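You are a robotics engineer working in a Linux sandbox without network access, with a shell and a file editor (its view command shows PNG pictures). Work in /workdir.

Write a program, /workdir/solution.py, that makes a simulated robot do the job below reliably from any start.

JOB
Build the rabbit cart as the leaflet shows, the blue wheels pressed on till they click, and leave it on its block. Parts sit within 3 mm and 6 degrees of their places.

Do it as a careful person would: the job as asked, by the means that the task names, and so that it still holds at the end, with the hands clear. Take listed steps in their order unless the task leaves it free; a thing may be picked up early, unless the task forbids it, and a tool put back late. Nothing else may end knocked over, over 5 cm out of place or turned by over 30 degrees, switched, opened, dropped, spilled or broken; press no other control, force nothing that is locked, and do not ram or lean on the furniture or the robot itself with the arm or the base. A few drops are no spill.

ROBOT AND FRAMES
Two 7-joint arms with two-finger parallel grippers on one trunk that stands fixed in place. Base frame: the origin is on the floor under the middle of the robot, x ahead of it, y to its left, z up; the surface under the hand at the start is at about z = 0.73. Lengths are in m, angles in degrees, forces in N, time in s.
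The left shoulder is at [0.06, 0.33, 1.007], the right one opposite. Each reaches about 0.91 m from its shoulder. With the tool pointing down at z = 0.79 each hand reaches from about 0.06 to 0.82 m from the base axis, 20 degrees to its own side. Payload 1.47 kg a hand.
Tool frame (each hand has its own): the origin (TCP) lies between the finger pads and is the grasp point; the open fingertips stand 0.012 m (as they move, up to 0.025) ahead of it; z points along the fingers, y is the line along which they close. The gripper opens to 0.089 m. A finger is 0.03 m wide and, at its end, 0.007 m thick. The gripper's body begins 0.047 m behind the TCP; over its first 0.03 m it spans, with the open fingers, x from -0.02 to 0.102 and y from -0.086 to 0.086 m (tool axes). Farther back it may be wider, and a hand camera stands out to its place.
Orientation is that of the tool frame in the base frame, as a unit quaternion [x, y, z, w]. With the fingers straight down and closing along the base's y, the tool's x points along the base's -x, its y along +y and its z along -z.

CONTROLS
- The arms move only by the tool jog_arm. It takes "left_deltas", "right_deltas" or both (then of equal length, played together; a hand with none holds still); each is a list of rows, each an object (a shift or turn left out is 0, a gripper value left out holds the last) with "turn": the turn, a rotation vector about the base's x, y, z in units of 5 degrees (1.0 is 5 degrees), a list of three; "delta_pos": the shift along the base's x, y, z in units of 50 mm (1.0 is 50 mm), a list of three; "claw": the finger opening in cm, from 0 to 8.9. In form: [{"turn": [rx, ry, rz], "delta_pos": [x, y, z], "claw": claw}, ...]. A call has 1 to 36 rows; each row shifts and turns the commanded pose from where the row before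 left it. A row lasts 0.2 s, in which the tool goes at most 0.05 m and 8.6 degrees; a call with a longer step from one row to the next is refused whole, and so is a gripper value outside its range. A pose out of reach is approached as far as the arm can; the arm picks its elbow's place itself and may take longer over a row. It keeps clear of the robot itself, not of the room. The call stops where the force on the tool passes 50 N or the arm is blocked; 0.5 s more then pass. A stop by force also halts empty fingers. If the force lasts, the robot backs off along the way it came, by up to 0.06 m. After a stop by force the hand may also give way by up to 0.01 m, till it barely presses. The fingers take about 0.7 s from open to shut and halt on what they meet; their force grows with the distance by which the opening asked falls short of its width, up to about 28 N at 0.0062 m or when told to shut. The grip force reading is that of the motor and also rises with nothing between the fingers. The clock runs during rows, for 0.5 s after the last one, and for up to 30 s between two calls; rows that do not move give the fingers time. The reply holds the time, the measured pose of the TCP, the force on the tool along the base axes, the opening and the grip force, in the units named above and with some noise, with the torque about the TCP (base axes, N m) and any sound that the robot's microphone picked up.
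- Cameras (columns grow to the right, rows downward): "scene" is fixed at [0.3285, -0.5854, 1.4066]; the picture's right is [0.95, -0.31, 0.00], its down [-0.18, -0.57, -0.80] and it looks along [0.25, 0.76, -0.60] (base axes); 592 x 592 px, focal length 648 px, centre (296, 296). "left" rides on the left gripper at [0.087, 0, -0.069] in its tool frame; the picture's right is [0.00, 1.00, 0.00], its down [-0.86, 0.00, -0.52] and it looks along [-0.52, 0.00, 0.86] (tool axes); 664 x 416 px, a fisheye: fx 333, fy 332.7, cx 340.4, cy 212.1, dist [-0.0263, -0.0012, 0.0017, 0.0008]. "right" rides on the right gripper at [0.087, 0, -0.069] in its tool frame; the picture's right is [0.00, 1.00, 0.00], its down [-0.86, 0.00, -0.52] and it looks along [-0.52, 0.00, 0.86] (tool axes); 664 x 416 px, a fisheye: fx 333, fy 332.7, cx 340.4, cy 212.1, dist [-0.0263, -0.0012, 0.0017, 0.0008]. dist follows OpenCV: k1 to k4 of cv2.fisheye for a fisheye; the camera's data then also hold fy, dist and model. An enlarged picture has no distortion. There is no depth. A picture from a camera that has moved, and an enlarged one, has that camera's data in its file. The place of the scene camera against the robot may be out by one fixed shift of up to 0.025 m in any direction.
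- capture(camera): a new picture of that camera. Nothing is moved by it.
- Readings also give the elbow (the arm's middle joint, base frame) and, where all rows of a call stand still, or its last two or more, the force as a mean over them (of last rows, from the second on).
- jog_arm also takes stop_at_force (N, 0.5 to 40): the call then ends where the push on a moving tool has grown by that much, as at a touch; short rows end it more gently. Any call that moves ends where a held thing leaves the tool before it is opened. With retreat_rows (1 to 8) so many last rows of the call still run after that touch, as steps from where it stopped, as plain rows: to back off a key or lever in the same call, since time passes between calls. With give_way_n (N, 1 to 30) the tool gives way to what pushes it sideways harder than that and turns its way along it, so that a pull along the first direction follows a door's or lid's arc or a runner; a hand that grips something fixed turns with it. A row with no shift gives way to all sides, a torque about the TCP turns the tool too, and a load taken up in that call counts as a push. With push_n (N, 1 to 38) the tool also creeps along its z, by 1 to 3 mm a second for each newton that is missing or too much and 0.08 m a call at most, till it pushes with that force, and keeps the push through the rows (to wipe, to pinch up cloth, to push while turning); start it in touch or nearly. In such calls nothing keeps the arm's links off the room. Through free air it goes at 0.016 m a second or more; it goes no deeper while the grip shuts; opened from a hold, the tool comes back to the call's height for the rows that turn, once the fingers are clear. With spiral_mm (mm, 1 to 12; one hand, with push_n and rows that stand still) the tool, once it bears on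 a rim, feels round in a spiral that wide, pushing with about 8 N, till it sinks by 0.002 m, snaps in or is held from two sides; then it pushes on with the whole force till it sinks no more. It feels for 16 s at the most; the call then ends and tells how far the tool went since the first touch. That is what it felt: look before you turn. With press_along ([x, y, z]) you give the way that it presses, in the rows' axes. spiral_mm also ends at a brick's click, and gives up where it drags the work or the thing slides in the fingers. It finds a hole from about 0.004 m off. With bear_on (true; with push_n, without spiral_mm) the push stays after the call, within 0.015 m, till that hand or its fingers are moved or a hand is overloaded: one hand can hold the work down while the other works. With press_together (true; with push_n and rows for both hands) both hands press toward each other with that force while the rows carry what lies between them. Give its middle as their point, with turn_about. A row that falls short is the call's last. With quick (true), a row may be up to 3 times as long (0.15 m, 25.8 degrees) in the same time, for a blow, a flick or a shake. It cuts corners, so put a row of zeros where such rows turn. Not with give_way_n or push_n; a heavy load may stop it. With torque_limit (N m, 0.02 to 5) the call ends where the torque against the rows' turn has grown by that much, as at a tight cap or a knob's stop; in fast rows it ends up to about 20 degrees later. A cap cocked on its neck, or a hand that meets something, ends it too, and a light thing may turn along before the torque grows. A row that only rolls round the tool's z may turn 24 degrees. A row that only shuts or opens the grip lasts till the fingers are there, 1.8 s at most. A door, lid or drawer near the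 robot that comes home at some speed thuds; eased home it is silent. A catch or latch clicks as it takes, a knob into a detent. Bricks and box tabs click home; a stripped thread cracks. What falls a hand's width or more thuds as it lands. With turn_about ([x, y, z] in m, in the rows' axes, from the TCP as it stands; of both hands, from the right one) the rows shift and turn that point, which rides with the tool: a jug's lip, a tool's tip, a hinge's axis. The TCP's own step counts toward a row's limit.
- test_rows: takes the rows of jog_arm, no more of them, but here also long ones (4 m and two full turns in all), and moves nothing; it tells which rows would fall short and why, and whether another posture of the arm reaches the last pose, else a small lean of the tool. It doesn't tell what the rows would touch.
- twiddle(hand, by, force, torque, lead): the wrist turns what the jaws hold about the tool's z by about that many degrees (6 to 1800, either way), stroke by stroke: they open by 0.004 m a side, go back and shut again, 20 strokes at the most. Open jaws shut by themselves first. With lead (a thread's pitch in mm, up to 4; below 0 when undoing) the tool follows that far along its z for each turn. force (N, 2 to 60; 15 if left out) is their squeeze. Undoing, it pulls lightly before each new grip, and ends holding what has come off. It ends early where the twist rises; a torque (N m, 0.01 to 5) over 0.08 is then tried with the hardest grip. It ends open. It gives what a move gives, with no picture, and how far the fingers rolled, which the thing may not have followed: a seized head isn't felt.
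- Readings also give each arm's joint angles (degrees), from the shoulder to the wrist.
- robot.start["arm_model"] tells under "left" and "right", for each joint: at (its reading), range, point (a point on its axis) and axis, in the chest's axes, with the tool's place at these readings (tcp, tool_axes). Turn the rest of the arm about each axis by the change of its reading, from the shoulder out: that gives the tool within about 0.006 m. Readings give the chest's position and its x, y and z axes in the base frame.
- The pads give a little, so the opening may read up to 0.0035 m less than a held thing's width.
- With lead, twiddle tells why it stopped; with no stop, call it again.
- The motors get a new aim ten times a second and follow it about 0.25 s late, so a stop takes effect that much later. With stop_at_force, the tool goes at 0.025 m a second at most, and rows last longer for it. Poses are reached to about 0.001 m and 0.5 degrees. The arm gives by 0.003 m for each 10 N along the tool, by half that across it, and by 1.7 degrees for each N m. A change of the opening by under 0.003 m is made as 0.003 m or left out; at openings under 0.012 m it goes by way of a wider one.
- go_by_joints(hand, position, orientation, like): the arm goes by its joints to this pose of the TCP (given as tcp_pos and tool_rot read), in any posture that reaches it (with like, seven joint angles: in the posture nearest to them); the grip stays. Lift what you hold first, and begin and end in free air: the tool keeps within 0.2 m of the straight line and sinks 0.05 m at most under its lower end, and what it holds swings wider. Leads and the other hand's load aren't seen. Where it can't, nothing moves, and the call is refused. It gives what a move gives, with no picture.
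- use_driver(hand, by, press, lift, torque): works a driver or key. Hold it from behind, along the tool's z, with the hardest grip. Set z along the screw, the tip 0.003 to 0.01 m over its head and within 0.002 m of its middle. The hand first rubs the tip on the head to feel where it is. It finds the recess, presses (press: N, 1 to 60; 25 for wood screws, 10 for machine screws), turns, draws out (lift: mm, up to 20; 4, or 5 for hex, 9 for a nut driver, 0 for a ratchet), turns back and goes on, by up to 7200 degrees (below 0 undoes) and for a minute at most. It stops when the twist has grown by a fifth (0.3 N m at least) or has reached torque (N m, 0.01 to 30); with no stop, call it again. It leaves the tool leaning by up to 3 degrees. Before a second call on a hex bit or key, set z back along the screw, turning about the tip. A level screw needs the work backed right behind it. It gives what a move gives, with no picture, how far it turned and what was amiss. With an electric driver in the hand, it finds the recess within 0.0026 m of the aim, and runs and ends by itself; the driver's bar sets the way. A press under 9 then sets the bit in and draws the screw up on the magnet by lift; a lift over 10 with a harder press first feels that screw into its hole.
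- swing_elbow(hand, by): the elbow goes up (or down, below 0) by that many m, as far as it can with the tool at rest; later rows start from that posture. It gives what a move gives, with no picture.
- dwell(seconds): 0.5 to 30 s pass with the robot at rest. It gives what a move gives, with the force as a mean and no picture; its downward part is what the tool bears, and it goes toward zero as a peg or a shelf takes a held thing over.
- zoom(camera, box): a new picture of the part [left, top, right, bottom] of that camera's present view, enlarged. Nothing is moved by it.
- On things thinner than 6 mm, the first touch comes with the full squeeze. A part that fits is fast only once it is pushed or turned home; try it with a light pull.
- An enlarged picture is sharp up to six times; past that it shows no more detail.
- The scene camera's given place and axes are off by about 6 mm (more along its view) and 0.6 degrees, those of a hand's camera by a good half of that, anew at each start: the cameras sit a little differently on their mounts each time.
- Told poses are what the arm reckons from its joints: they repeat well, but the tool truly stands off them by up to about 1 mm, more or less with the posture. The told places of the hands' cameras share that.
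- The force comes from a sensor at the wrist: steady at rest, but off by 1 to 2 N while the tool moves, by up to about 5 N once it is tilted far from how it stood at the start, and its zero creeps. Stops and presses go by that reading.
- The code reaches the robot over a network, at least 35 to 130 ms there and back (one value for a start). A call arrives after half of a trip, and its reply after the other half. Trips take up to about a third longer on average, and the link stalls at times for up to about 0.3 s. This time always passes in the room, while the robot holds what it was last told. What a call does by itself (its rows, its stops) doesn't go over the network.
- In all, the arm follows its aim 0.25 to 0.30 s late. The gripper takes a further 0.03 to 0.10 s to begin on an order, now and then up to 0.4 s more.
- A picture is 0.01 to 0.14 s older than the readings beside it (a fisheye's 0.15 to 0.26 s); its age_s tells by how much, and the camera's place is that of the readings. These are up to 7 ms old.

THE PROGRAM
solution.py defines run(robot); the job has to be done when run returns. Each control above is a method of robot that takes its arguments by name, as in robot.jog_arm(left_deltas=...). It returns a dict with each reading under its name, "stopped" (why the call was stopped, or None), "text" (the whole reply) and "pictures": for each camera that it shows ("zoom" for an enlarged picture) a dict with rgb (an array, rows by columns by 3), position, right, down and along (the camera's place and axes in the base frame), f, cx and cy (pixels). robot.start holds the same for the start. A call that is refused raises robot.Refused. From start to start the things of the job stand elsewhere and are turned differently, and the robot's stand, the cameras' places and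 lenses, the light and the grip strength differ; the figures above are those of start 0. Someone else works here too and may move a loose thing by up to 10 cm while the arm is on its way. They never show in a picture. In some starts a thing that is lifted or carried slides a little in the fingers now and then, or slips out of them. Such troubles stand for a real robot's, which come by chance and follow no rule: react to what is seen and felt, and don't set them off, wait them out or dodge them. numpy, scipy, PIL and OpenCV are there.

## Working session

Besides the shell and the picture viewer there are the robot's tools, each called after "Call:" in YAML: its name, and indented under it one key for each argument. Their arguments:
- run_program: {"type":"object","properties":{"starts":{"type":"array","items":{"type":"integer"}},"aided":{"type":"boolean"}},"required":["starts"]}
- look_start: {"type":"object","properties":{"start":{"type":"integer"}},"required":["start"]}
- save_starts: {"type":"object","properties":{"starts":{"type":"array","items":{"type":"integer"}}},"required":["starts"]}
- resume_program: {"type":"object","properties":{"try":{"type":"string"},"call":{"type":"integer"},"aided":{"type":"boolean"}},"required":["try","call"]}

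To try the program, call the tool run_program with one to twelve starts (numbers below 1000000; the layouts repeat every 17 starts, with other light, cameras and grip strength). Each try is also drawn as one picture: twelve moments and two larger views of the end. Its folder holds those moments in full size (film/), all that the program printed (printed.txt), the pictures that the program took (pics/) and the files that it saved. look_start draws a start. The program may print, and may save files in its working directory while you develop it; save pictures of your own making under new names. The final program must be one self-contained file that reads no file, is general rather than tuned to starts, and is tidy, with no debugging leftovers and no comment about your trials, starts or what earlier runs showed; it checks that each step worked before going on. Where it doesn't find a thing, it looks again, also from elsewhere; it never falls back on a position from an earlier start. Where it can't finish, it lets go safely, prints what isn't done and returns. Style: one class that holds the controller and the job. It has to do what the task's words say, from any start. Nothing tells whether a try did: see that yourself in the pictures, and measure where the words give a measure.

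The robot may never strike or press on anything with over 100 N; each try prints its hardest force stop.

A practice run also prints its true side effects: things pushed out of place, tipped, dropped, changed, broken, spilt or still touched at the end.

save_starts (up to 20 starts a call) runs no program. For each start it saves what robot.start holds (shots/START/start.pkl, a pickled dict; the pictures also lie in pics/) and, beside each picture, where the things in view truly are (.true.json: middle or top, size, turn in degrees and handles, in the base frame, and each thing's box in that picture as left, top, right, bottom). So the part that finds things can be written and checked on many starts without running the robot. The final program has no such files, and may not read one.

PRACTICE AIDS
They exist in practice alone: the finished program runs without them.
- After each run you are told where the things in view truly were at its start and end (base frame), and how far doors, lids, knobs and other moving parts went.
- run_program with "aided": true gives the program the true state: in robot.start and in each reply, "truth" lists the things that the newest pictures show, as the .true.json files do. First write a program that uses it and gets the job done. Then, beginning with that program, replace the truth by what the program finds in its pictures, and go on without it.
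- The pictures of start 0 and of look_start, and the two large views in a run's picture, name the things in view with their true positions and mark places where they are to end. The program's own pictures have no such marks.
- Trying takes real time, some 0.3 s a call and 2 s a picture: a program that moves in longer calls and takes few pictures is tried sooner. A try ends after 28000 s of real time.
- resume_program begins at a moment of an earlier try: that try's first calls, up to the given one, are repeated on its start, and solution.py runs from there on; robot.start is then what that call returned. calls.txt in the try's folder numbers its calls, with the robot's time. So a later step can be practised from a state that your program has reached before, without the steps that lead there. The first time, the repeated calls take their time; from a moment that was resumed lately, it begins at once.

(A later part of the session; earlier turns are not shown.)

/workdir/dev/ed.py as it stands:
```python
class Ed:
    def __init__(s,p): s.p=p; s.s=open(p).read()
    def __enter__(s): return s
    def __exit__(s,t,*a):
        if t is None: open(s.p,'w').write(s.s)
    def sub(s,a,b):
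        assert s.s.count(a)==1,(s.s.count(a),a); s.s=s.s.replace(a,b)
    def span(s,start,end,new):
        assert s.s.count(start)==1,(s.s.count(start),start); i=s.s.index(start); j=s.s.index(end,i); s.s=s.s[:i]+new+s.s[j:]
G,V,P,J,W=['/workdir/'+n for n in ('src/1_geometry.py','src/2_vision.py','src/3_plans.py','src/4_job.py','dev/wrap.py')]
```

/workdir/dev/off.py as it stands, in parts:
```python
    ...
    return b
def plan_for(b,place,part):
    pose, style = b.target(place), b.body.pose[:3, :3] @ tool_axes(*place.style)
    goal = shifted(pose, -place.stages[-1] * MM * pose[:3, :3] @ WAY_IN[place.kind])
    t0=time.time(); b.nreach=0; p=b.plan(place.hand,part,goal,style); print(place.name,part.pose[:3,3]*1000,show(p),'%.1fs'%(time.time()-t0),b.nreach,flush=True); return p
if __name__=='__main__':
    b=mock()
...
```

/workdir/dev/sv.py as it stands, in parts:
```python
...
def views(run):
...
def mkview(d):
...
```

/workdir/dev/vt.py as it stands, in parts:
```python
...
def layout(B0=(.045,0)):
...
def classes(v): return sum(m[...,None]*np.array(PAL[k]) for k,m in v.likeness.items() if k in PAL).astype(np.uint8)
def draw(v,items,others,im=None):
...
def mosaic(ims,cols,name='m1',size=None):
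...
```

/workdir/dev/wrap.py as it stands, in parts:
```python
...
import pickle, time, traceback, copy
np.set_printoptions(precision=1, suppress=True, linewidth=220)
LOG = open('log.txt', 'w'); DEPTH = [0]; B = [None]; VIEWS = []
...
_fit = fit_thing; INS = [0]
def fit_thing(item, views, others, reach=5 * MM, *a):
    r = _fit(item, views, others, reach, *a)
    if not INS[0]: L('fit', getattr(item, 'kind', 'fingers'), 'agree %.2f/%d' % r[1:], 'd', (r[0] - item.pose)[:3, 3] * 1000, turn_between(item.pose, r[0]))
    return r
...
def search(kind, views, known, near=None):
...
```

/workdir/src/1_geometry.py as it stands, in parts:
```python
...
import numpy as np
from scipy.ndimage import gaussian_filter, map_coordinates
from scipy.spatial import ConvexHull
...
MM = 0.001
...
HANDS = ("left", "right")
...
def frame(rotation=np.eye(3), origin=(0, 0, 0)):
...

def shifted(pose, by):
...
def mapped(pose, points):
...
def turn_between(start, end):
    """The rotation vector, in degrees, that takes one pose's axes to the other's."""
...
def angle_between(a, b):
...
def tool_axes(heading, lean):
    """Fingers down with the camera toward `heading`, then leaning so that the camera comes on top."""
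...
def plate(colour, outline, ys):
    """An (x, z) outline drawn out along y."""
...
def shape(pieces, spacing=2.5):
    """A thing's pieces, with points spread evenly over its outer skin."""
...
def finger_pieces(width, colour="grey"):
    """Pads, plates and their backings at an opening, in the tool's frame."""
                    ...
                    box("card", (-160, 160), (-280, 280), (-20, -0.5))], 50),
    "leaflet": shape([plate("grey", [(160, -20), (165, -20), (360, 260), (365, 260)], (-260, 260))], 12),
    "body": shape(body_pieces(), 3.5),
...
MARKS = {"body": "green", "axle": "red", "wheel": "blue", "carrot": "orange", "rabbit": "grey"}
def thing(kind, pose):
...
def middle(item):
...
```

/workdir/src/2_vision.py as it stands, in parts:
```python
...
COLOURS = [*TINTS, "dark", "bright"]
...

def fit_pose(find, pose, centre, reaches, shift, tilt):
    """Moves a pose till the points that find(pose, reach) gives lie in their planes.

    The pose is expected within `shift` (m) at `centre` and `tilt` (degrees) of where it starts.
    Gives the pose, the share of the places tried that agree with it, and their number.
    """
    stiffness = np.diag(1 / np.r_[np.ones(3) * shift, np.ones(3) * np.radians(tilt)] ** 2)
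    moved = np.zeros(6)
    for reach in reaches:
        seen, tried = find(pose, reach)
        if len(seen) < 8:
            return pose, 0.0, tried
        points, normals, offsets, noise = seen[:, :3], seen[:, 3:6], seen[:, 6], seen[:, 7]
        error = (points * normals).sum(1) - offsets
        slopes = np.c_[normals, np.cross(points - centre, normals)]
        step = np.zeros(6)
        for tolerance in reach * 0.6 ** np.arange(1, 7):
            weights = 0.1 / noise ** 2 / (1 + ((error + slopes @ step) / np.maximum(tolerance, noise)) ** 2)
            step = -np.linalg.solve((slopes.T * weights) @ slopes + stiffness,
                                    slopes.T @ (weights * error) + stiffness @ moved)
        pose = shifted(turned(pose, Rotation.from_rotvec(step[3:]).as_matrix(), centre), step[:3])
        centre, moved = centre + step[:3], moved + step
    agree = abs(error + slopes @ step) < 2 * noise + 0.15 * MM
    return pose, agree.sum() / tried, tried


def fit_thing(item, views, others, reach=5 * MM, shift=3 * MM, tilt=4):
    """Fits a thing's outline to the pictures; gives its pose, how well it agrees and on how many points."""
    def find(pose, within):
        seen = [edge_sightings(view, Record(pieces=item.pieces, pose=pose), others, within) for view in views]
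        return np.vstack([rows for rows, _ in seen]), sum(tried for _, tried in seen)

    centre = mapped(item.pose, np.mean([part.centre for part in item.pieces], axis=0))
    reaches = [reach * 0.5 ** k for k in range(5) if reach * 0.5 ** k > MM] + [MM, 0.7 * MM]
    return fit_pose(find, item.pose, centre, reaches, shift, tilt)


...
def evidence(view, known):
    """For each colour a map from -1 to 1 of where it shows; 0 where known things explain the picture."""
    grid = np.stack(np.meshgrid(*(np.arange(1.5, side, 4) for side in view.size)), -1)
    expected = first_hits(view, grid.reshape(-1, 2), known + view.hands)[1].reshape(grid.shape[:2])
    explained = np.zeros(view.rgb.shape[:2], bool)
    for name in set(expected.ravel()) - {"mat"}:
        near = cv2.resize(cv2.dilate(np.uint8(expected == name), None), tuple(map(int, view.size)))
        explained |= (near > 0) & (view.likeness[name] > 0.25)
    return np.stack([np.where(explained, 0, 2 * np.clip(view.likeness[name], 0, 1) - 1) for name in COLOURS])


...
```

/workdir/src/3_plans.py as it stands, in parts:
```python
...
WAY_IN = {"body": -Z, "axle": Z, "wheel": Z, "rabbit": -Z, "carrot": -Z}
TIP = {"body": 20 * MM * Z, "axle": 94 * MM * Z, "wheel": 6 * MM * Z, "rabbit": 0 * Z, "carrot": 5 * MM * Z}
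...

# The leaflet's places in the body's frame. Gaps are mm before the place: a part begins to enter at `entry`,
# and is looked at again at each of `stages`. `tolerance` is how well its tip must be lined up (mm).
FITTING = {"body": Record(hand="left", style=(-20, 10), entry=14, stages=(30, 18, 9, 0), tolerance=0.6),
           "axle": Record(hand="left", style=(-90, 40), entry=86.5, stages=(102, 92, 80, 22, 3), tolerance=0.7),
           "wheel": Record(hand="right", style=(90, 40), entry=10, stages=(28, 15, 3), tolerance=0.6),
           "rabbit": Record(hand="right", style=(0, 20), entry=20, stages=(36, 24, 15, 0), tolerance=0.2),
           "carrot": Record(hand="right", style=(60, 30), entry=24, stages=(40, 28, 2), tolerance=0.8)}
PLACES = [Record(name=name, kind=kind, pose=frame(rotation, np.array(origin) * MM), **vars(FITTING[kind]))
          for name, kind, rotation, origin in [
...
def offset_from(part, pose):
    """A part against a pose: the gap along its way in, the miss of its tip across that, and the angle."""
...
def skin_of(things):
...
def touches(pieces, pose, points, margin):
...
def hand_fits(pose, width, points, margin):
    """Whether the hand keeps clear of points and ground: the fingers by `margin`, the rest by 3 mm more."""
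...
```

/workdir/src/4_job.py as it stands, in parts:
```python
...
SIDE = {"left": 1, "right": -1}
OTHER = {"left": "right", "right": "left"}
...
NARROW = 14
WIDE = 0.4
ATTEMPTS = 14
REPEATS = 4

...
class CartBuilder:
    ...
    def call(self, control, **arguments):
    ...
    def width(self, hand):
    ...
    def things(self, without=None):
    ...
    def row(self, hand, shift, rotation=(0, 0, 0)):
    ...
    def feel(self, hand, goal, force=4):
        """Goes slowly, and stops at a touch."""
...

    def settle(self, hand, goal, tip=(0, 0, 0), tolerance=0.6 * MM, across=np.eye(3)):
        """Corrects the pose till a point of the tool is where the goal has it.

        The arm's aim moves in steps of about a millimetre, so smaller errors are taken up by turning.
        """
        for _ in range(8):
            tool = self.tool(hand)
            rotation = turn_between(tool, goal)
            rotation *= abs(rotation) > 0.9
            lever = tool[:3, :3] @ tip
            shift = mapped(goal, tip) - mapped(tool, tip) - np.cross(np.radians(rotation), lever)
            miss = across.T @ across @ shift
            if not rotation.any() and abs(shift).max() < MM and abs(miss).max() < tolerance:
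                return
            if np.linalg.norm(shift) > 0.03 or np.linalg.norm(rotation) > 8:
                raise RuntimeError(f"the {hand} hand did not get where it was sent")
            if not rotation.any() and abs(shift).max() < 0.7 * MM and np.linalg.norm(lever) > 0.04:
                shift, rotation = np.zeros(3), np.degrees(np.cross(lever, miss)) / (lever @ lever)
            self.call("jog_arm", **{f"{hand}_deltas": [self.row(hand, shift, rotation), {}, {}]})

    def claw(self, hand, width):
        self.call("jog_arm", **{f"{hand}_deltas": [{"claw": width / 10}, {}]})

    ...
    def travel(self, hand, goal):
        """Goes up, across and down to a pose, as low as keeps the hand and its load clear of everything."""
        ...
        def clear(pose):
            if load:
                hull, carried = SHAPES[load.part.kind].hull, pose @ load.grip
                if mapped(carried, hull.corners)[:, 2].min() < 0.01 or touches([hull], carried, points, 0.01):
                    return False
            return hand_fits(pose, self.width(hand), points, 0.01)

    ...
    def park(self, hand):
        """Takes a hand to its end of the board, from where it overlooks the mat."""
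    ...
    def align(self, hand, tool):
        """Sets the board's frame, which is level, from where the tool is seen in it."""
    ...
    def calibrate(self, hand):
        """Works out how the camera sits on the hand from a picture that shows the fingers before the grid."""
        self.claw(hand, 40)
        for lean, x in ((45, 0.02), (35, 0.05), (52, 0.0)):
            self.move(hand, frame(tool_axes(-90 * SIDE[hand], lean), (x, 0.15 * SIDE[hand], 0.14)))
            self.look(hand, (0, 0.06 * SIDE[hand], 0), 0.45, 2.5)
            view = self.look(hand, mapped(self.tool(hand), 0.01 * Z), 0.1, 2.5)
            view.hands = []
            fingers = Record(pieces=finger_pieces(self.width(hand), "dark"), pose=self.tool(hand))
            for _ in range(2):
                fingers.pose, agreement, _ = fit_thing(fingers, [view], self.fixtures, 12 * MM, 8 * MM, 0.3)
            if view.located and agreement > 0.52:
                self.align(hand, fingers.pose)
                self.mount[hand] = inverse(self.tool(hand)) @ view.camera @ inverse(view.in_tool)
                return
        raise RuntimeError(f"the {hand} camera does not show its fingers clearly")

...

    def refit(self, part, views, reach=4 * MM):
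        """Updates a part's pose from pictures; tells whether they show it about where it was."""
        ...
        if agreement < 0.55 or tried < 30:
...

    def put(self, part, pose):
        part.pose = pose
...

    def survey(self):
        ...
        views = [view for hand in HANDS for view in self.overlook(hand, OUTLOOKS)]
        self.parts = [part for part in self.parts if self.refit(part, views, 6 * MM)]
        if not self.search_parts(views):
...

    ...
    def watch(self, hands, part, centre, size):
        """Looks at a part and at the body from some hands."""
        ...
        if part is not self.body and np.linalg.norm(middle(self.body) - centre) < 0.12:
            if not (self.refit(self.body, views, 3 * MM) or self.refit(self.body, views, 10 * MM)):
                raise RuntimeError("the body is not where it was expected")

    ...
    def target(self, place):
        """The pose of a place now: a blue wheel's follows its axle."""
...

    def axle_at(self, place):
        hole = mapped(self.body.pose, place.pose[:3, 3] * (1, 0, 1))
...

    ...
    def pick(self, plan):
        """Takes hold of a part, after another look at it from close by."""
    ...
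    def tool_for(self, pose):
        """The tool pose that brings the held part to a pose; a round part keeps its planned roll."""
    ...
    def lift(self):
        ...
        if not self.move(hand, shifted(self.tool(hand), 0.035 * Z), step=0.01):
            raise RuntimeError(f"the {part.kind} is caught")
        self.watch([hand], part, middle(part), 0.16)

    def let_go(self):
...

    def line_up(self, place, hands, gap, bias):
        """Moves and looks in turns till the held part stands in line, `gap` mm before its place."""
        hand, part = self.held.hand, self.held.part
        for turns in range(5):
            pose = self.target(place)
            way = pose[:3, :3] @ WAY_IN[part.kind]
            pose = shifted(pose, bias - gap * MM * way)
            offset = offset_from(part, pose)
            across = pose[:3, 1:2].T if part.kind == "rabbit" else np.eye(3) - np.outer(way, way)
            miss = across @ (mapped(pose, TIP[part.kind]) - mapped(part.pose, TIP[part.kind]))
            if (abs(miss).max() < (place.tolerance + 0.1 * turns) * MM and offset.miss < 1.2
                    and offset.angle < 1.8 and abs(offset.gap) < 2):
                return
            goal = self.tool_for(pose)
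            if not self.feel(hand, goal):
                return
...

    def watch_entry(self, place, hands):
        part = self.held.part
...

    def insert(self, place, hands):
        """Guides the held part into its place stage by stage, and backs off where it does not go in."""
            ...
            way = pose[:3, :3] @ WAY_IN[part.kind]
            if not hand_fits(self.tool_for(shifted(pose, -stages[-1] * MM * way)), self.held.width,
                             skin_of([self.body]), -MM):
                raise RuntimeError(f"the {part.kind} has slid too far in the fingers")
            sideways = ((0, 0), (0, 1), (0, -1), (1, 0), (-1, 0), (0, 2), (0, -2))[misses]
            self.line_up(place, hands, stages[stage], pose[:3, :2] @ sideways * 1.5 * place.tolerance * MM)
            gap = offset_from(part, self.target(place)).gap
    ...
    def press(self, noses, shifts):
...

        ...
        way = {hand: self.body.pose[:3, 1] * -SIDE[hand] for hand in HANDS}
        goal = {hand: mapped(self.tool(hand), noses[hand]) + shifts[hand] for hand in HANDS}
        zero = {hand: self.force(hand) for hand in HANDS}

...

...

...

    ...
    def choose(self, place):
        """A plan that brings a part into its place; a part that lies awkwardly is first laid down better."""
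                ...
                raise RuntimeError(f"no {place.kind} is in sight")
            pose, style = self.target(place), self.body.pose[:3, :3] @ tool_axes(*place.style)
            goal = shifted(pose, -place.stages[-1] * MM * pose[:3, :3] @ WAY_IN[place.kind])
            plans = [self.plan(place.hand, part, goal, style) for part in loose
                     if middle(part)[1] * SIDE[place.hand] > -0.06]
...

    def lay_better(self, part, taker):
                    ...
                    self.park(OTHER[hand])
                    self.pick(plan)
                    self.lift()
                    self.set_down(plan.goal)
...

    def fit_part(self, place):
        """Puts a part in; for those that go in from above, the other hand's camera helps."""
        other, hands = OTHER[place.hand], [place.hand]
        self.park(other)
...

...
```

```bash
cd /workdir && sed -n 252,290p runs/021_start2/log.txt | cut -c1-150; echo; sed -n 346,384p runs/021_start2/log.txt | cut -c1-150; echo -----;  sed -n 222,258p runs/021_start8/log.txt | cut -c1-150; echo; sed -n 316,352p runs/021_start8/log.txt | cut -c1-150
```

```text
 231.4   unreachable [ 87.8 -81.8  36.7](h94 l45,-8) right hand would fall short: row 3 (row 3: the arm is stretched; short by 0.017 m and 0.0 degrees
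 238.3    =feel True e [ 0.2 -0.   0.6] [0.2 0.3 0.3] F [-0.5 -0.6 -0.8]  0.0s
 238.3   =travel right [  87.  -101.8   36.5](h99 l46,-15) e [ 0.2 -0.   0.6] [0.2 0.3 0.3] F [-0.5 -0.6 -0.8]  0.0s
 238.3   look#34 right f343 located [-0.1  0.2 -0.1]
 238.3   fit wheel agree 1.00/112 d [ 0.1 -0.  -1.6] [1.1 1.  0.5]
 238.3   fit body agree 0.88/604 d [ 0.   0.2 -0.2] [ 0.2 -0.   0.1]
 240.5   =settle e [-0.2 -0.3 -0. ] [-0.4 -0.4  0.1] F [-0.5 -0.7 -0.6]  0.0s
 242.1   =feel True e [ 0.3 -0.1 -0. ] [ 0.   0.2 -0.4] F [-0.4 -0.4 -0.9]  0.0s
 242.1  press dict dict
 243.3   both [87.1 79.1 35.3] [-0.9  1.1 -0.9] [ 88.8 -80.   34.7] [-0.5 -1.6 -0.5]
 244.6   both [88.8 79.5 34.9] [-1.2  3.2 -0.9] [ 89.  -79.1  34.9] [-0.5 -3.9 -0.6]
 245.8   both [89.3 79.7 34.9] [-1.1  4.4 -0.9] [ 89.5 -78.8  35. ] [-0.6 -5.3 -0.4]
 247.1   both [89.6 79.4 35.1] [-0.9  6.8 -0.8] [ 89.7 -79.2  35.1] [-0.8 -6.6 -0.1]
 248.4   both [89.1 79.3 35.3] [-0.9  8.8 -0.8] [ 90.  -79.1  35. ] [-0.9 -8.9  0.3]
 249.7   both [89.1 79.4 35.3] [-0.9 11.1 -1. ] [ 90.1 -78.8  35.1] [ -0.9 -11.5   0.2]
 250.9   both [89.  79.3 35.8] [-1.1 12.3 -0.7] [ 90.1 -78.8  34.9] [ -0.5 -12.6   0.8]
 252.2   both [89.6 79.3 35.2] [-1.1 14.4 -0.5] [ 89.8 -78.1  34.8] [ -0.2 -15.    0.7]
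 253.4   both [89.3 79.  35.4] [-0.7 16.8 -0.7] [ 89.1 -78.7  35.1] [ -0.2 -16.9   0.3]
 254.7   both [88.7 78.9 34.8] [-0.9 18.5 -0.6] [ 89.3 -78.6  34.9] [ -0.5 -19.1   0.9]
 256.0   HEARD snap
 256.0   both [88.7 78.5 34.9] [-0.9 20.7 -0.7] [ 89.3 -77.7  35.7] [ -0.8 -20.4   0.8]
 257.2   both [87.7 79.  35.1] [-0.8 18.9 -0.8] [ 88.9 -77.7  35.6] [ -0.  -19.3   0.9]
 258.5   both [87.  78.7 35.5] [-0.6 16.8 -0.6] [ 88.8 -77.8  35.2] [  0.1 -16.8   1.3]
 259.8   both [86.5 78.7 35.3] [-1.  14.5 -0.5] [ 87.4 -78.   35. ] [  0.1 -14.7   1.3]
 261.0   both [86.  78.8 36. ] [-0.4 11.  -0.5] [ 87.5 -77.9  34.7] [ -0.7 -11.4   0.9]
 262.3   both [86.5 79.2 35. ] [-0.9  8.7 -0.8] [ 87.1 -78.   35.1] [-0.6 -9.1  0.8]
 263.6   both [87.  79.3 35.3] [-1.   6.1 -0.8] [ 87.5 -78.2  34.8] [-0.8 -5.5  0.7]
 264.8   both [87.3 79.2 34.8] [-1.3  4.6 -0.6] [ 88.5 -78.3  34.2] [-1.2 -4.3  0.7]
 266.1   both [87.2 79.2 35.2] [-1.   3.8 -0.8] [ 88.5 -78.4  34.4] [-0.8 -3.7  0.4]
 267.4   both [87.2 79.3 35.3] [-1.   2.9 -0.8] [ 88.5 -78.4  34.7] [-0.9 -3.1  0.5]
 269.1   both [86.9 93.4 34.7] [-0.9  0.1 -1. ] [ 89.  -93.6  33.3] [-0.6 -0.5 -1. ]
 269.1  =press True 0.1s
 269.1  look#35 left f341 located [-0.2  0.1 -0.3]
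 269.1  fit axle agree 1.00/105 d [-2.7  0.2 -0.1] [1.4 0.3 1. ]
 269.1  fit body agree 0.90/709 d [-0.5  0.1  0. ] [-0.2  0.   0. ]
 269.1  look#36 right f334 located [ 0.2  0.  -0.1]
 269.1  fit wheel agree 0.97/114 d [-1.6  0.2  0.2] [-1.2  0.3 -0.2]
 269.1  fit body agree 0.82/639 d [-0.2 -0.1  0.1] [0.2 0.1 0.2]
 269.1 mount_wheel the front blue wheel

 323.5    =feel True e [-0.5  0.2 -1.3] [-0.  -0.   0.2] F [-0.4 -0.3 -0.9]  0.0s
 323.5   =travel right [   0.5 -103.    36.2](h91 l45,1) e [-0.5  0.2 -1.3] [-0.  -0.   0.2] F [-0.4 -0.3 -0.9]  0.1s
 323.5   look#45 right f338 located [ 0.2 -0.  -0.3]
 323.5   fit wheel agree 1.00/114 d [-0.2  0.  -0.8] [ 2.1 -0.1  0.5]
 323.5   fit body agree 0.90/514 d [ 0.1  0.1 -0. ] [ 0.2 -0.1 -0.1]
 325.6   =settle e [-0.  -0.1 -0.3] [-0.3  0.1 -0.3] F [-0.4 -0.3 -0.9]  0.0s
 327.1   =feel True e [0.2 0.4 0.5] [ 0.4 -0.1  0.1] F [-0.5 -0.2 -1.1]  0.0s
 327.1  press dict dict
 328.4   both [-0.6 78.6 34.4] [-0.2  2.6 -1. ] [  1.1 -80.1  35.9] [-0.6 -2.9 -1.3]
 329.6   both [ 0.2 79.8 34.4] [ 0.3  3.5 -0.9] [  1.3 -79.2  35.6] [-0.6 -3.7 -0.8]
 330.9   both [ 0.4 79.7 33.9] [ 0.1  4.4 -0.9] [  1.8 -79.2  35.6] [-0.7 -5.2 -0.5]
 332.2   both [ 0.7 79.5 33.8] [ 0.1  6.7 -0.9] [  2.1 -79.4  36. ] [-1.  -6.9 -0.5]
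 333.4   both [ 0.3 79.2 34.7] [-0.1  9.2 -1. ] [  2.3 -79.3  36. ] [-0.8 -9.6 -0.6]
 334.7   both [ 0.7 79.3 34.6] [-0.1 10.4 -1. ] [  2.3 -79.1  36. ] [ -0.9 -11.3  -0.2]
 336.0   both [ 1.2 78.9 33.8] [-0.4 13.3 -1.1] [  2.4 -79.1  36.2] [ -0.8 -13.1  -0.5]
 337.2   both [ 0.3 79.2 34. ] [ 0.  15.3 -1. ] [  2.4 -79.   36.2] [ -0.7 -15.7  -0.1]
 338.5   both [ 0.7 79.2 34. ] [ 0.2 16.8 -0.9] [  1.6 -78.9  36.3] [ -0.7 -17.    0. ]
 339.8   both [ 0.3 79.2 34. ] [ 0.  19.1 -0.7] [  1.9 -78.6  36.3] [ -0.7 -19.7   0.5]
 341.0   HEARD snap
 341.0   both [ 0.4 78.3 35.5] [-0.3 20.3 -0.9] [  1.2 -78.3  36.4] [ -0.4 -20.1   0.6]
 342.3   both [-0.5 78.8 34. ] [ 0.1 19.1 -1. ] [  0.5 -77.9  36.7] [ -0.  -19.7   1. ]
 343.6   both [-1.  78.8 34.4] [ 1.9 15.2 -0.9] [  0.5 -78.   36.5] [ -0.6 -17.    1.5]
 344.8   both [-1.9 79.  34.6] [ 1.6 13.7 -1. ] [ -0.  -78.1  36.3] [ -0.7 -14.1   1.1]
 346.1   both [-2.1 79.1 34.4] [ 1.2 10.5 -0.9] [ -0.1 -78.3  35.9] [ -0.1 -10.8   0.5]
 347.4   both [-2.1 79.2 34.4] [ 1.5  7.7 -0.8] [  0.1 -78.3  35.8] [ -2.  -10.    0.6]
 348.6   both [-2.2 79.2 34.1] [ 0.7  5.  -0.7] [ -0.1 -78.5  35.9] [-0.4 -5.1 -0.4]
 349.9   both [-2.2 79.2 33.8] [ 0.4  3.2 -0.8] [  0.7 -78.3  35.9] [-1.6 -4.3  0.5]
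 351.1   both [-0.7 79.5 34.1] [ 0.   3.2 -0.8] [  1.  -78.2  35.9] [-0.7 -3.6  0.1]
 352.4   both [-0.8 79.4 34.1] [ 0.2  3.2 -1. ] [  1.1 -78.3  35.9] [-0.8 -2.7  0.2]
 354.1   both [-1.  94.7 34.2] [ 0.2 -0.3 -1.2] [  0.5 -93.   35.8] [-0.5 -0.1 -1.1]
 354.1  =press True 0.1s
 354.1  look#46 left f339 located [-0.1 -0.3  0.1]
 354.1  fit axle agree 1.00/105 d [-2.9  0.5  0. ] [0.5 0.1 0.3]
 354.1  fit body agree 0.92/733 d [-0.   0.1  0.1] [-0.1  0.1 -0.1]
 354.1  look#47 right f337 located [-0.   0.2  0.1]
 354.1  fit wheel agree 0.98/112 d [-0.9  0.3  0.2] [-0.9  0.2 -0.4]
 354.1  fit body agree 0.88/652 d [ 0.1 -0.1 -0. ] [ 0.1 -0.1  0.1]
 354.1 fit_part the rabbit
 354.1  park left
-----
 261.1    =feel True e [ 0.3  0.2 -0.3] [0.2 0.4 0.2] F [-0.6 -0.1  0.3]  0.0s
 261.1   =travel right [  87.  -100.6   36.8](h90 l45,0) e [ 0.3  0.2 -0.3] [0.2 0.4 0.2] F [-0.6 -0.1  0.3]  0.0s
 261.1   look#40 right f342 located [0.3 0.3 0. ]
 261.1   fit wheel agree 1.00/106 d [-0.1 -0.2 -1.3] [ 1.4 -0.1 -0.3]
 261.1   fit body agree 0.94/609 d [ 0.2  0.3 -0.3] [ 0.3 -0.1 -0. ]
 263.3   =settle e [-0.3 -0.1 -0.1] [-0.1 -0.1  0.1] F [-0.4 -0.4  0.1]  0.0s
 264.7   =feel True e [0.7 0.4 0.3] [-0.1 -0.1  0.1] F [-0.7  0.1  0.1]  0.0s
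 264.7  press dict dict
 265.9   both [88.1 79.3 35.1] [-0.4  1.1 -0.9] [ 89.  -79.5  35.4] [-0.7 -2.1  0.1]
 267.1   both [88.9 79.9 35.3] [-0.3  2.5 -0.8] [ 90.5 -78.6  35.9] [-0.3 -3.5  0.1]
 268.4   both [88.9 79.  35.1] [-0.6  4.7 -0.8] [ 90.5 -79.1  35.7] [-0.6 -5.8  0.2]
 269.6   both [89.3 79.3 35. ] [-0.8  6.2 -0.8] [ 91.3 -78.9  35.6] [-0.7 -7.7  0.3]
 270.8   both [89.4 79.2 35. ] [-1.   7.6 -0.7] [ 91.3 -78.9  35.7] [-0.4 -8.7  0.3]
 272.1   both [89.1 78.9 35. ] [-0.6  9.9 -0.7] [ 90.5 -78.9  35.7] [ -0.4 -11.4   0.8]
 273.3   both [89.4 79.  35. ] [-0.6 11.6 -0.5] [ 90.6 -78.6  35.8] [ -0.1 -13.4   1. ]
 274.5   both [89.6 78.5 35.4] [-0.7 14.8 -0.9] [ 90.8 -78.9  35.7] [ -0.3 -16.    1.3]
 275.7   both [89.1 78.6 34.9] [-0.7 16.  -0.8] [ 90.9 -78.7  35.8] [  0.  -17.5   1.4]
 276.9   both [89.9 78.5 35.2] [-0.7 18.6 -0.8] [ 90.9 -78.5  35.7] [ -0.4 -19.7   1.3]
 278.1   HEARD snap
 278.1   both [89.4 78.3 34.9] [-0.5 19.2 -0.3] [ 90.5 -77.9  36.2] [  0.2 -20.1   1. ]
 279.4   both [87.4 78.9 35.5] [-0.4 17.7 -0.9] [ 89.6 -77.1  36.1] [  0.2 -19.    0.5]
 280.6   both [87.3 79.  35.7] [-0.4 14.9 -0.9] [ 88.4 -77.2  36.1] [ -0.3 -16.5   0.5]
 281.8   both [87.2 79.3 35.5] [-0.3 12.2 -0.9] [ 88.5 -77.1  36. ] [ -0.4 -13.5   0.4]
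 283.1   both [87.3 79.5 35.5] [-0.4  9.4 -1. ] [ 88.3 -77.1  36. ] [ -0.6 -10.2   0. ]
 284.3   both [86.9 79.6 35.6] [-0.2  6.1 -1. ] [ 89.2 -77.3  35.9] [-0.6 -7.3  0. ]
 285.5   both [86.9 80.  35.8] [-0.1  3.3 -0.8] [ 88.7 -77.2  36. ] [-0.6 -4.3 -0.2]
 286.7   both [88.1 79.9 35. ] [-0.2  2.9 -0.9] [ 89.8 -77.5  35.8] [-0.7 -3.5  0.6]
 287.9   both [87.9 79.5 35. ] [-0.1  2.3 -0.9] [ 89.9 -77.9  35.8] [-0.9 -2.9  0.7]
 289.2   both [88.4 80.  34.8] [-0.3  1.1 -0.4] [ 89.7 -77.6  35.8] [-0.5 -1.3  0. ]
 290.8   both [87.9 94.8 34.7] [-0.2 -1.1 -1. ] [ 89.8 -93.5  34.9] [-0.2  0.2  0.1]
 290.8  =press True 0.1s
 290.8  look#41 left f338 located [-0.2 -0.3 -0. ]
 290.8  fit axle agree 1.00/110 d [-2.1  1.   0.1] [1.6 0.2 0.1]
 290.8  fit body agree 0.94/659 d [ 0.   0.7 -0.1] [ 0.1 -0.2  0.7]
 290.8  look#42 right f334 located [-0.2  0.1  0. ]
 290.8  fit wheel agree 0.98/105 d [-0.9  0.9  0.2] [-1.   0.1  1.1]
 290.8  fit body agree 0.89/731 d [ 0.2 -0.3  0.1] [-0.1  0.2 -0.1]

 341.5   =travel right [  -0.8 -102.5   36.4](h91 l45,1) e [-0.1 -0.4 -0.3] [ 0.1  0.1 -0.1] F [-0.8  0.1  0. ]  0.0s
 341.5   look#51 right f342 located [ 0.   0.6 -0.1]
 341.5   fit wheel agree 1.00/106 d [-0.2 -0.2 -1.1] [0.7 0.3 0.7]
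 341.5   fit body agree 0.97/616 d [ 0.  -0.1 -0.2] [ 0.1 -0.  -0.1]
 343.7   =settle e [ 0.2 -0.4  0.3] [-0.1  0.1  0. ] F [-0.5 -0.  -0.2]  0.0s
 345.1   =feel True e [ 0.   0.4 -0. ] [-0.  -0.5 -0.1] F [-0.3 -0.4  0. ]  0.0s
 345.1  press dict dict
 346.3   both [-1.5 79.  35. ] [-0.2  1.1 -1. ] [ -0.  -79.5  35.7] [-0.5 -2.2  0.1]
 347.6   both [-1.  79.4 35. ] [-0.5  2.7 -1.1] [  0.5 -79.   35.7] [-0.7 -3.9  0.1]
 348.8   both [ 0.3 79.2 35.8] [-0.5  4.5 -1.3] [  1.2 -79.   35.5] [-0.6 -5.2  0.1]
 350.0   both [-0.  79.3 35.9] [-0.8  7.6 -0.9] [  1.8 -78.5  35.3] [-1.5 -9.   2.3]
 351.2   both [ 0.1 79.8 35.2] [-0.3  7.7 -0.3] [  1.  -78.2  35.5] [-0.2 -9.   0.7]
 352.4   both [ 0.4 79.5 35. ] [-0.6 10.8 -0.8] [  1.2 -78.3  35.1] [ -1.1 -11.2   2. ]
 353.7   both [-0.4 79.2 35.6] [-0.7 13.7 -0.7] [  1.8 -78.4  35.4] [ -1.2 -15.    2.7]
 354.9   both [-0.4 79.3 35.3] [-0.3 14.2 -0.6] [  1.1 -78.1  35.6] [ -0.2 -15.3   1.1]
 356.1   both [-0.2 79.  35.6] [-0.5 17.8 -0.7] [  1.1 -78.1  35.2] [ -0.8 -18.6   1.8]
 357.3   both [-0.2 79.1 35.5] [-0.6 17.9 -0.7] [  1.3 -78.   35.5] [ -0.8 -19.6   1.8]
 358.6   HEARD snap
 358.6   both [-0.3 78.3 35.8] [-0.4 20.  -0.7] [ -0.1 -77.8  35.4] [  0.2 -21.    1.4]
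 359.8   both [-1.4 78.9 35.1] [-0.3 16.9 -0.8] [ -0.1 -77.3  35.6] [ -0.4 -18.9   1.9]
 361.0   both [-1.5 79.1 36.3] [-0.4 13.9 -0.9] [ -0.4 -77.3  35.2] [  0.2 -15.3   1.4]
 362.2   both [-1.5 79.4 36.1] [-0.1 11.9 -0.8] [  0.1 -77.3  35.5] [ -0.7 -13.3   1.2]
 363.4   both [-2.4 79.9 35.6] [-0.1  8.9 -0.9] [ -0.9 -76.6  35.6] [-0.6 -9.7  0.8]
 364.6   both [-1.9 79.9 35.6] [-0.4  6.4 -1. ] [ -0.7 -76.9  35.4] [-1.  -6.7  1.6]
 365.9   both [-2.2 80.1 35.9] [-0.   2.5 -0.9] [ -0.5 -76.9  35.4] [-0.9 -3.9  1.8]
 367.1   both [-1.8 80.1 35.5] [-0.2  2.2 -1. ] [  0.5 -77.   35. ] [-1.1 -3.3  1.4]
 368.3   both [-1.1 79.1 35.5] [-0.6  2.  -1. ] [  0.6 -78.2  35.3] [-0.5 -3.   0. ]
 369.5   both [-1.1 79.6 35.6] [-0.4  1.6 -1.1] [  0.5 -77.7  35.3] [-0.5 -2.5  0. ]
 371.2   both [-1.2 94.8 35.2] [-0.3 -0.9 -1.1] [  0.6 -93.   34.6] [-0.6 -0.2 -0.2]
 371.2  =press True 0.1s
 371.2  look#52 left f340 located [ 0.2 -0.  -0.3]
 371.2  fit axle agree 1.00/110 d [-2.7  1.1 -0.1] [0.4 0.6 0.3]
 371.2  fit body agree 0.95/627 d [1.  0.7 0.1] [-0.1 -0.1 -0.6]
 371.2  look#53 right f332 located [0.  0.1 0.1]
 371.2  fit wheel agree 0.99/105 d [-1.8  0.9  0.1] [-0.8 -0.  -0.7]
 371.2  fit body agree 0.91/740 d [-0.1 -0.3 -0.1] [0.1 0.1 0.1]
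 371.2 fit_part the rabbit
```

```bash
cd /workdir && cat > /tmp/q.py <<'E'
exec(open('/workdir/dev/sv.py').read().split("if __name__")[0])
D=views('021_start8'); V=[mkview(D[n]) for n in (8,9,10,11)]
print([d['hand'] for d in D[:14]],[round(d['f']) for d in D[:14]])
D2=views('021_start2'); ims=[]
for v in (mkview(D2[49]),mkview(D[55]),mkview(D[57])):
    ims+= [draw(v,[t for t in v.things if t.kind=='rabbit'],v.things),classes(v)]
mosaic(ims[::2]+ims[1::2],3,size=560)
E
python /tmp/q.py; sed -n 28,56p runs/021_start8/log.txt | cut -c1-150
```

```text
['left', 'left', 'left', 'left', 'right', 'right', 'right', 'right', 'left', 'left', 'left', 'left', 'right', 'right'] [315, 317, 301, 660, 316, 317, 302, 654, 286, 343, 346, 386, 285, 345]
  35.4  park right
  39.1   =travel right [ -50. -330.  180.](h90 l50,-0) e [-1.7  0.1 -0.2] [-0.2 -0.1 -0.3] F [-0.3 -0.3 -0.1]  0.0s
  41.4   =claw right 14 13.5 0.0s
  41.4  search body  None 3.5s
  41.4  search axle  axle [-104.8  104.2   25.6] z[ -0.  -57.3  -0.1] x 3.9s
  41.4  search axle  axle [-104.9  249.2   25.3] z[ -0.  -57.3  -0.2] x 3.9s
  41.4  search wheel  wheel [-104.7  -61.    25.7] z[ 0.2 57.3  0.1] x 4.0s
  41.4  search wheel  wheel [-104.8 -125.9   25.6] z[ 0.1 57.3 -0.3] x 3.8s
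  41.4  search carrot  carrot [  60.1 -239.7   -0.1] z[-0.  -0.  57.3] x 3.7s
  41.4  search carrot  carrot [ -15.1 -240.5   -0.5] z[ 0.2  0.6 57.3] x 3.8s
  41.4  search rabbit  rabbit [-104.9 -194.6   -0.2] z[-0.  -0.1 57.3] x[57.3 -0.2  0. ] 4.8s
  74.0  look#8 left f286 located [ 2.8  1.  -0.3]
  78.1  look#9 left f343 located [-2.   3.2  0.2]
  82.4  look#10 left f346 located [-1.  -1.2 -0.3]
  85.6  look#11 left f386 located [ 0.5 -3.7 -0.2]
  85.6  park left
  88.8   =travel left [-50. 330. 180.](h-90 l-50,-0) e [-0.4  0.7  0.9] [-0.2 -0.  -0. ] F [ 0.3 -0.5 -0.5]  0.1s
  92.3  look#12 right f285 located [-0.3 -0.6  0.3]
  96.4  look#13 right f344 located [-0.5  0.2 -0.4]
 100.8  look#14 right f342 located [1.1 0.2 0.1]
 103.9  look#15 right f384 located [ 0.  -0.5  0.1]
 103.9  park right
 107.2   =travel right [ -50. -330.  180.](h90 l50,-0) e [ 0.1 -0.5  0.4] [ 0.2  0.1 -0.2] F [-0.5 -0.  -0.1]  0.1s
 108.1  search body  body [45.2  0.1 -0.2] z[-0.   0.  57.3] x[57.3 -0.   0. ] 17.3s
 108.1 =survey 
        axle [-104.8  104.2   25.6] z[ -0.  -57.3  -0.1] x 
        axle [-104.9  249.2   25.3] z[ -0.  -57.3  -0.2] x 
        wheel [-104.7  -61.    25.7] z[ 0.2 57.3  0.1] x 
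        wheel [-104.8 -125.9   25.6] z[ 0.1 57.3 -0.3] x 
```

View /workdir/pics/m1.png

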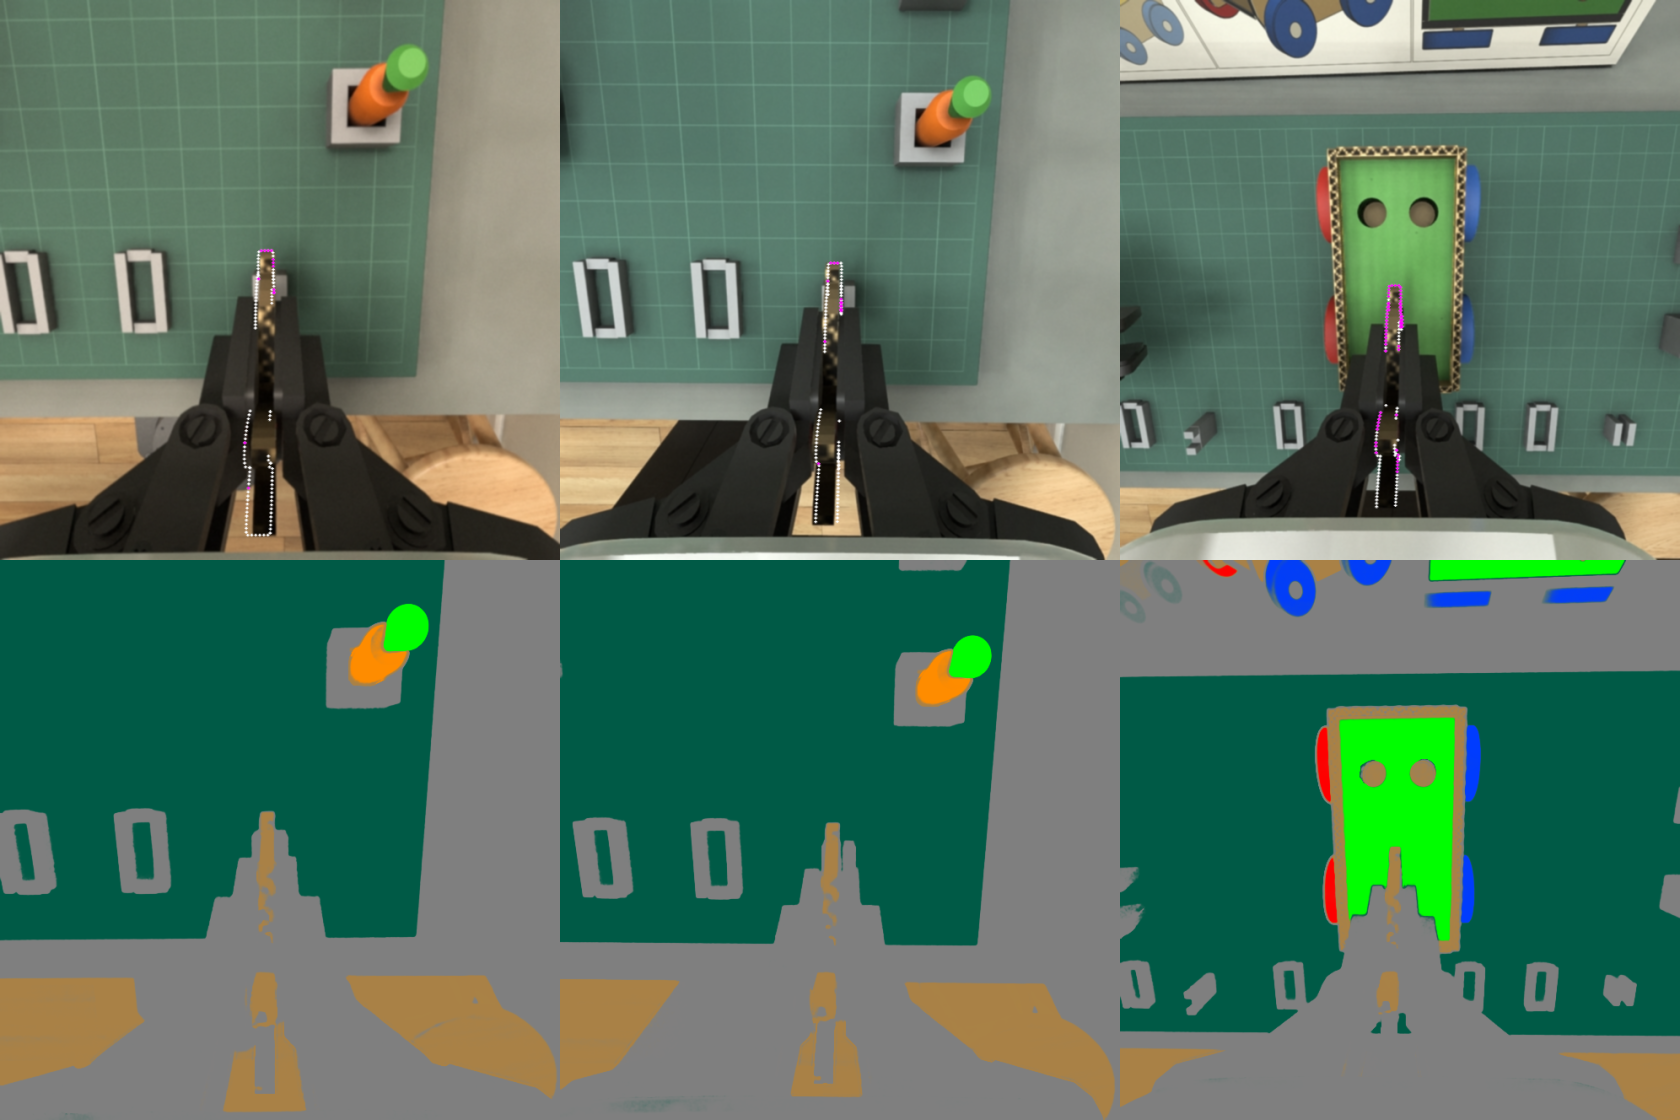

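```bash
cd /workdir && python - <<'E'
exec(open('/workdir/dev/ed.py').read())
with Ed(V) as e:
    e.sub('''def fit_pose(find, pose, centre, reaches, shift, tilt):
    """Moves a pose till the points that find(pose, reach) gives lie in their planes.

    The pose is expected within `shift` (m) at `centre` and `tilt` (degrees) of where it starts.
''','''def fit_pose(find, pose, centre, reaches, shift, tilt, axes=np.eye(3)):
    """Moves a pose till the points that find(pose, reach) gives lie in their planes.

    The pose is expected within `shift` (m) at `centre` and `tilt` (degrees) of where it starts, along `axes`.
''')
    e.sub('''    stiffness = np.diag(1 / np.r_[np.ones(3) * shift, np.ones(3) * np.radians(tilt)] ** 2)
''','''    stiffness = block_diag(*(axes / np.square(spread) @ axes.T for spread in (shift, np.radians(tilt))))
''')
    e.sub('def fit_thing(item, views, others, reach=5 * MM, shift=3 * MM, tilt=4):','def fit_thing(item, views, others, reach, *expected):')
    e.sub('return fit_pose(find, item.pose, centre, reaches, shift, tilt)','return fit_pose(find, item.pose, centre, reaches, *expected)')
    e.sub('''    for name in set(expected.ravel()) - {"mat"}:
        near = cv2.resize(cv2.dilate(np.uint8(expected == name), None), tuple(map(int, view.size)))
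        explained |= (near > 0) & (view.likeness[name] > 0.25)
''','''    for name in set(expected.ravel()) - {"mat"}:
        near = cv2.resize(cv2.dilate(np.uint8(expected == name), None), tuple(map(int, view.size))) > 0
        explained |= near & (view.likeness[name] > 0.25) if name in COLOURS else near
''')
with Ed(G) as e:
    e.sub('from scipy.ndimage','from scipy.linalg import block_diag\nfrom scipy.ndimage')
    e.sub('"leaflet": shape([plate("grey",','"leaflet": shape([plate("print",')
with Ed(P) as e:
    e.span('# The leaflet\'s places','PLACES =','''# The leaflet's places in the body's frame. Gaps are mm before the place: a part begins to enter at `entry`,
# and is looked at again at each of `stages`. `play` is how well its tip must be lined up along x, y and z (mm).
FITTING = {"body": Record(hand="left", style=(-20, 10), entry=14, stages=(24, 18, 9, 0), play=(0.8, 0.6, 2)),
           "axle": Record(hand="left", style=(-90, 40), entry=86.5, stages=(104, 92, 80, 22, 3), play=(0.7, 2, 0.7)),
           "wheel": Record(hand="right", style=(90, 40), entry=10, stages=(28, 15, 3), play=(0.6, 2, 0.6)),
           "rabbit": Record(hand="right", style=(0, 20), entry=20, stages=(36, 24, 15, 0), play=(0.45, 0.2, 2)),
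           "carrot": Record(hand="right", style=(60, 30), entry=24, stages=(36, 28, 2), play=(0.8, 0.8, 2))}
''')
with Ed(J) as e:
    e.span('    def settle(','    def claw(','''    def settle(self, hand, goal, tip=(0, 0, 0), tolerance=0.6):
        """Corrects the pose till a point of the tool is within `tolerance` mm of where the goal has it.

        The arm's aim moves in steps of about a millimetre, so smaller errors are taken up by turning.
        """
        for _ in range(8):
            tool = self.tool(hand)
            rotation = turn_between(tool, goal)
            rotation *= abs(rotation) > 0.9
            lever = tool[:3, :3] @ tip
            shift = mapped(goal, tip) - mapped(tool, tip) - np.cross(np.radians(rotation), lever)
            miss = shift * (abs(shift) / MM > tolerance)
            if not rotation.any() and not miss.any():
                return
            if np.linalg.norm(shift) > 0.03 or np.linalg.norm(rotation) > 8:
                raise RuntimeError(f"the {hand} hand did not get where it was sent")
            if not rotation.any() and abs(miss).max() < 0.7 * MM and np.linalg.norm(lever) > 0.04:
                shift, rotation = np.zeros(3), np.degrees(np.cross(lever, miss)) / (lever @ lever)
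            self.call("jog_arm", **{f"{hand}_deltas": [self.row(hand, shift, rotation), {}, {}]})

''')
    e.sub("or touches([hull], carried, points, 0.01):","or touches([hull], carried, points, 0.016):")
    e.sub('''            for _ in range(2):
                fingers.pose, agreement, _ = fit_thing(fingers, [view], self.fixtures, 12 * MM, 8 * MM, 0.3)
            if view.located and agreement > 0.52:
                self.align(hand, fingers.pose)
''','''            starts = [Record(pieces=fingers, pose=shifted(self.tool(hand), depth * view.camera[:3, 2]))
                      for depth in (0, 0.008, 0.016)]
            pose, agreement, _ = max((fit_thing(start, [view], self.fixtures, 10 * MM, 8 * MM, 0.3)
                                      for start in starts), key=lambda fit: fit[1])
            if view.located and agreement > 0.52:
                self.align(hand, pose)
''')
    e.sub('''            fingers = Record(pieces=finger_pieces(self.width(hand), "dark"), pose=self.tool(hand))
''','''            fingers = finger_pieces(self.width(hand), "dark")
''')
    e.span('    def refit(','    def put(','''    def refit(self, part, views, reaches=(2, 6)):
        """Updates a part's pose from pictures; tells whether they show it about where it was."""
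        axes, shift, tilt, fits = np.eye(3), np.ones(3), np.ones(3), []
        if self.held and self.held.part is part:
            axes, shift, tilt = self.tool(self.held.hand)[:3, :3], np.array([1, 0.15, 1]), np.array([0.2, 1, 0.2])
        for reach in reaches:
            fits.append(fit_thing(part, views, self.things(part), reach * MM, shift * reach * MM / 2, tilt * reach, axes))
            if fits[-1][1] > 0.75:
                break
        pose, agreement, tried = max(fits, key=lambda fit: fit[1])
        if agreement < 0.55 or tried < 30:
            return False
        self.put(part, pose)
        return True

''')
    e.sub("if self.refit(part, views, 6 * MM)]","if self.refit(part, views)]")
    e.sub("if not (self.refit(self.body, views, 3 * MM) or self.refit(self.body, views, 10 * MM)):","if not self.refit(self.body, views, (3, 10)):")
    e.sub('''            raise RuntimeError(f"the {part.kind} is caught")
        self.watch([hand], part, middle(part), 0.16)
''','''            raise RuntimeError(f"the {part.kind} is caught")
''')
    e.span('    def line_up(','    def watch_entry','''    def line_up(self, place, hands, gap, bias):
        """Moves and looks in turns till the held part stands in line, `gap` mm before its place."""
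        hand, part = self.held.hand, self.held.part
        for turns in range(5):
            pose = shifted(self.before(place, gap), bias)
            miss = (mapped(pose, TIP[part.kind]) - mapped(part.pose, TIP[part.kind])) / MM
            if (abs(miss) < np.add(place.play, 0.1 * turns)).all() and offset_from(part, pose).angle < 1.8:
                return
            goal = self.tool_for(pose)
            if not self.feel(hand, goal):
                return
            self.settle(hand, goal, mapped(self.held.grip, TIP[part.kind]), place.play)
            self.watch_entry(place, hands)

''')
    e.sub('''    def axle_at(self''','''    def before(self, place, gap):
        """The pose `gap` mm before a place, on the way into it."""
        pose = self.target(place)
        return shifted(pose, -gap * MM * pose[:3, :3] @ WAY_IN[place.kind])

    def axle_at(self''')
    e.sub('''            pose = self.target(place)
            self.travel(hand, self.tool_for(shifted(pose, -place.stages[0] * MM * pose[:3, :3] @ WAY_IN[part.kind])))
''','''            self.travel(hand, shifted(self.tool_for(self.before(place, place.stages[0])), 0.014 * Z))
''')
    e.sub('''            if not hand_fits(self.tool_for(shifted(pose, -stages[-1] * MM * way)), self.held.width,
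                             skin_of([self.body]), -MM):''','''            if not hand_fits(self.tool_for(self.before(place, stages[-1])), self.held.width, skin_of([self.body]), -MM):''')
    e.sub("pose[:3, :2] @ sideways * 1.5 * place.tolerance * MM)","pose[:3, :2] @ sideways * 1.5 * place.play * MM)")
    e.sub('''            pose, style = self.target(place), self.body.pose[:3, :3] @ tool_axes(*place.style)
            goal = shifted(pose, -place.stages[-1] * MM * pose[:3, :3] @ WAY_IN[place.kind])
''','''            goal, style = self.before(place, place.stages[-1]), self.body.pose[:3, :3] @ tool_axes(*place.style)
''')
    e.span('        other, hands = OTHER[place.hand], [place.hand]','        self.pick(plan)\n        self.insert(place, hands)','''        other, hands = OTHER[place.hand], [place.hand] if place.kind == "axle" else HANDS
        if other in hands:
            self.travel(other, frame(tool_axes(-90 * SIDE[other], 60),
                                     self.block[:3, 3] + (-0.03, 0.16 * SIDE[other], 0.11)))
        else:
            self.park(other)
        plan = self.choose(place)
''')
    e.sub('''        goal = {hand: mapped(self.tool(hand), noses[hand]) + shifts[hand] for hand in HANDS}
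''','''        goal = {hand: mapped(self.tool(hand), noses[hand]) + shifts[hand] + SPRING_BACK * self.to_board[hand][:3, 0]
                for hand in HANDS}
''')
    e.sub('WIDE = 0.4\n','WIDE = 0.4\nSPRING_BACK = 1.7 * MM\n')
with Ed(W) as e:
    e.sub("def fit_thing(item, views, others, reach=5 * MM, *a):","def fit_thing(item, views, others, reach, *a):")
    e.sub("""def plan""" if False else "np.set_printoptions","np.set_printoptions")
with Ed('/workdir/dev/off.py') as e:
    pass
E
cat > dev/st.py <<'E'
"""search success over seeds on logged survey views"""
exec(open('/workdir/dev/sv.py').read().split("if __name__")[0])
import itertools
_rng=np.random.default_rng
def seeded(k): np.random.default_rng=lambda s=None:_rng(k)
T,F=layout(); FX=[thing('board',np.eye(4)),thing('leaflet',np.eye(4))]
def trial(V,kinds,seeds):
    for kind in kinds:
        known=FX+[t for t in T if list(MARKS).index(t.kind)<list(MARKS).index(kind)]; out=[]
        for k in seeds:
            seeded(k); t0=time.time(); p=search(kind,V,known)
            out.append('None' if p is None else '%.1f/%.0f'%min((np.linalg.norm(p[:3,3]-t.pose[:3,3])*1000,angle_between(p[:3,2],t.pose[:3,2])) for t in T if t.kind==kind))
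        print(kind,*out,'%.1fs'%(time.time()-t0),flush=True)
if __name__=='__main__':
    for run in ('021_start8','021_start2'):
        D=views(run); V=[mkview(D[n]) for n in (0,1,4,5)]
        trial(V,['body'],range(6))
    ims=[]
    for v in V: ims.append(np.dstack([(evidence(v,FX)[COLOURS.index(c)]*120+128) for c in ('card','green','grey')]).astype(np.uint8))
    mosaic(ims+[v.raw for v in V],4,size=440)
E
python dev/st.py
```

```text
body 0.3/0 0.3/0 0.3/0 0.3/0 0.3/0 0.3/0 5.0s
body 0.3/0 0.3/0 0.3/0 0.3/0 0.3/0 0.3/0 5.4s
```

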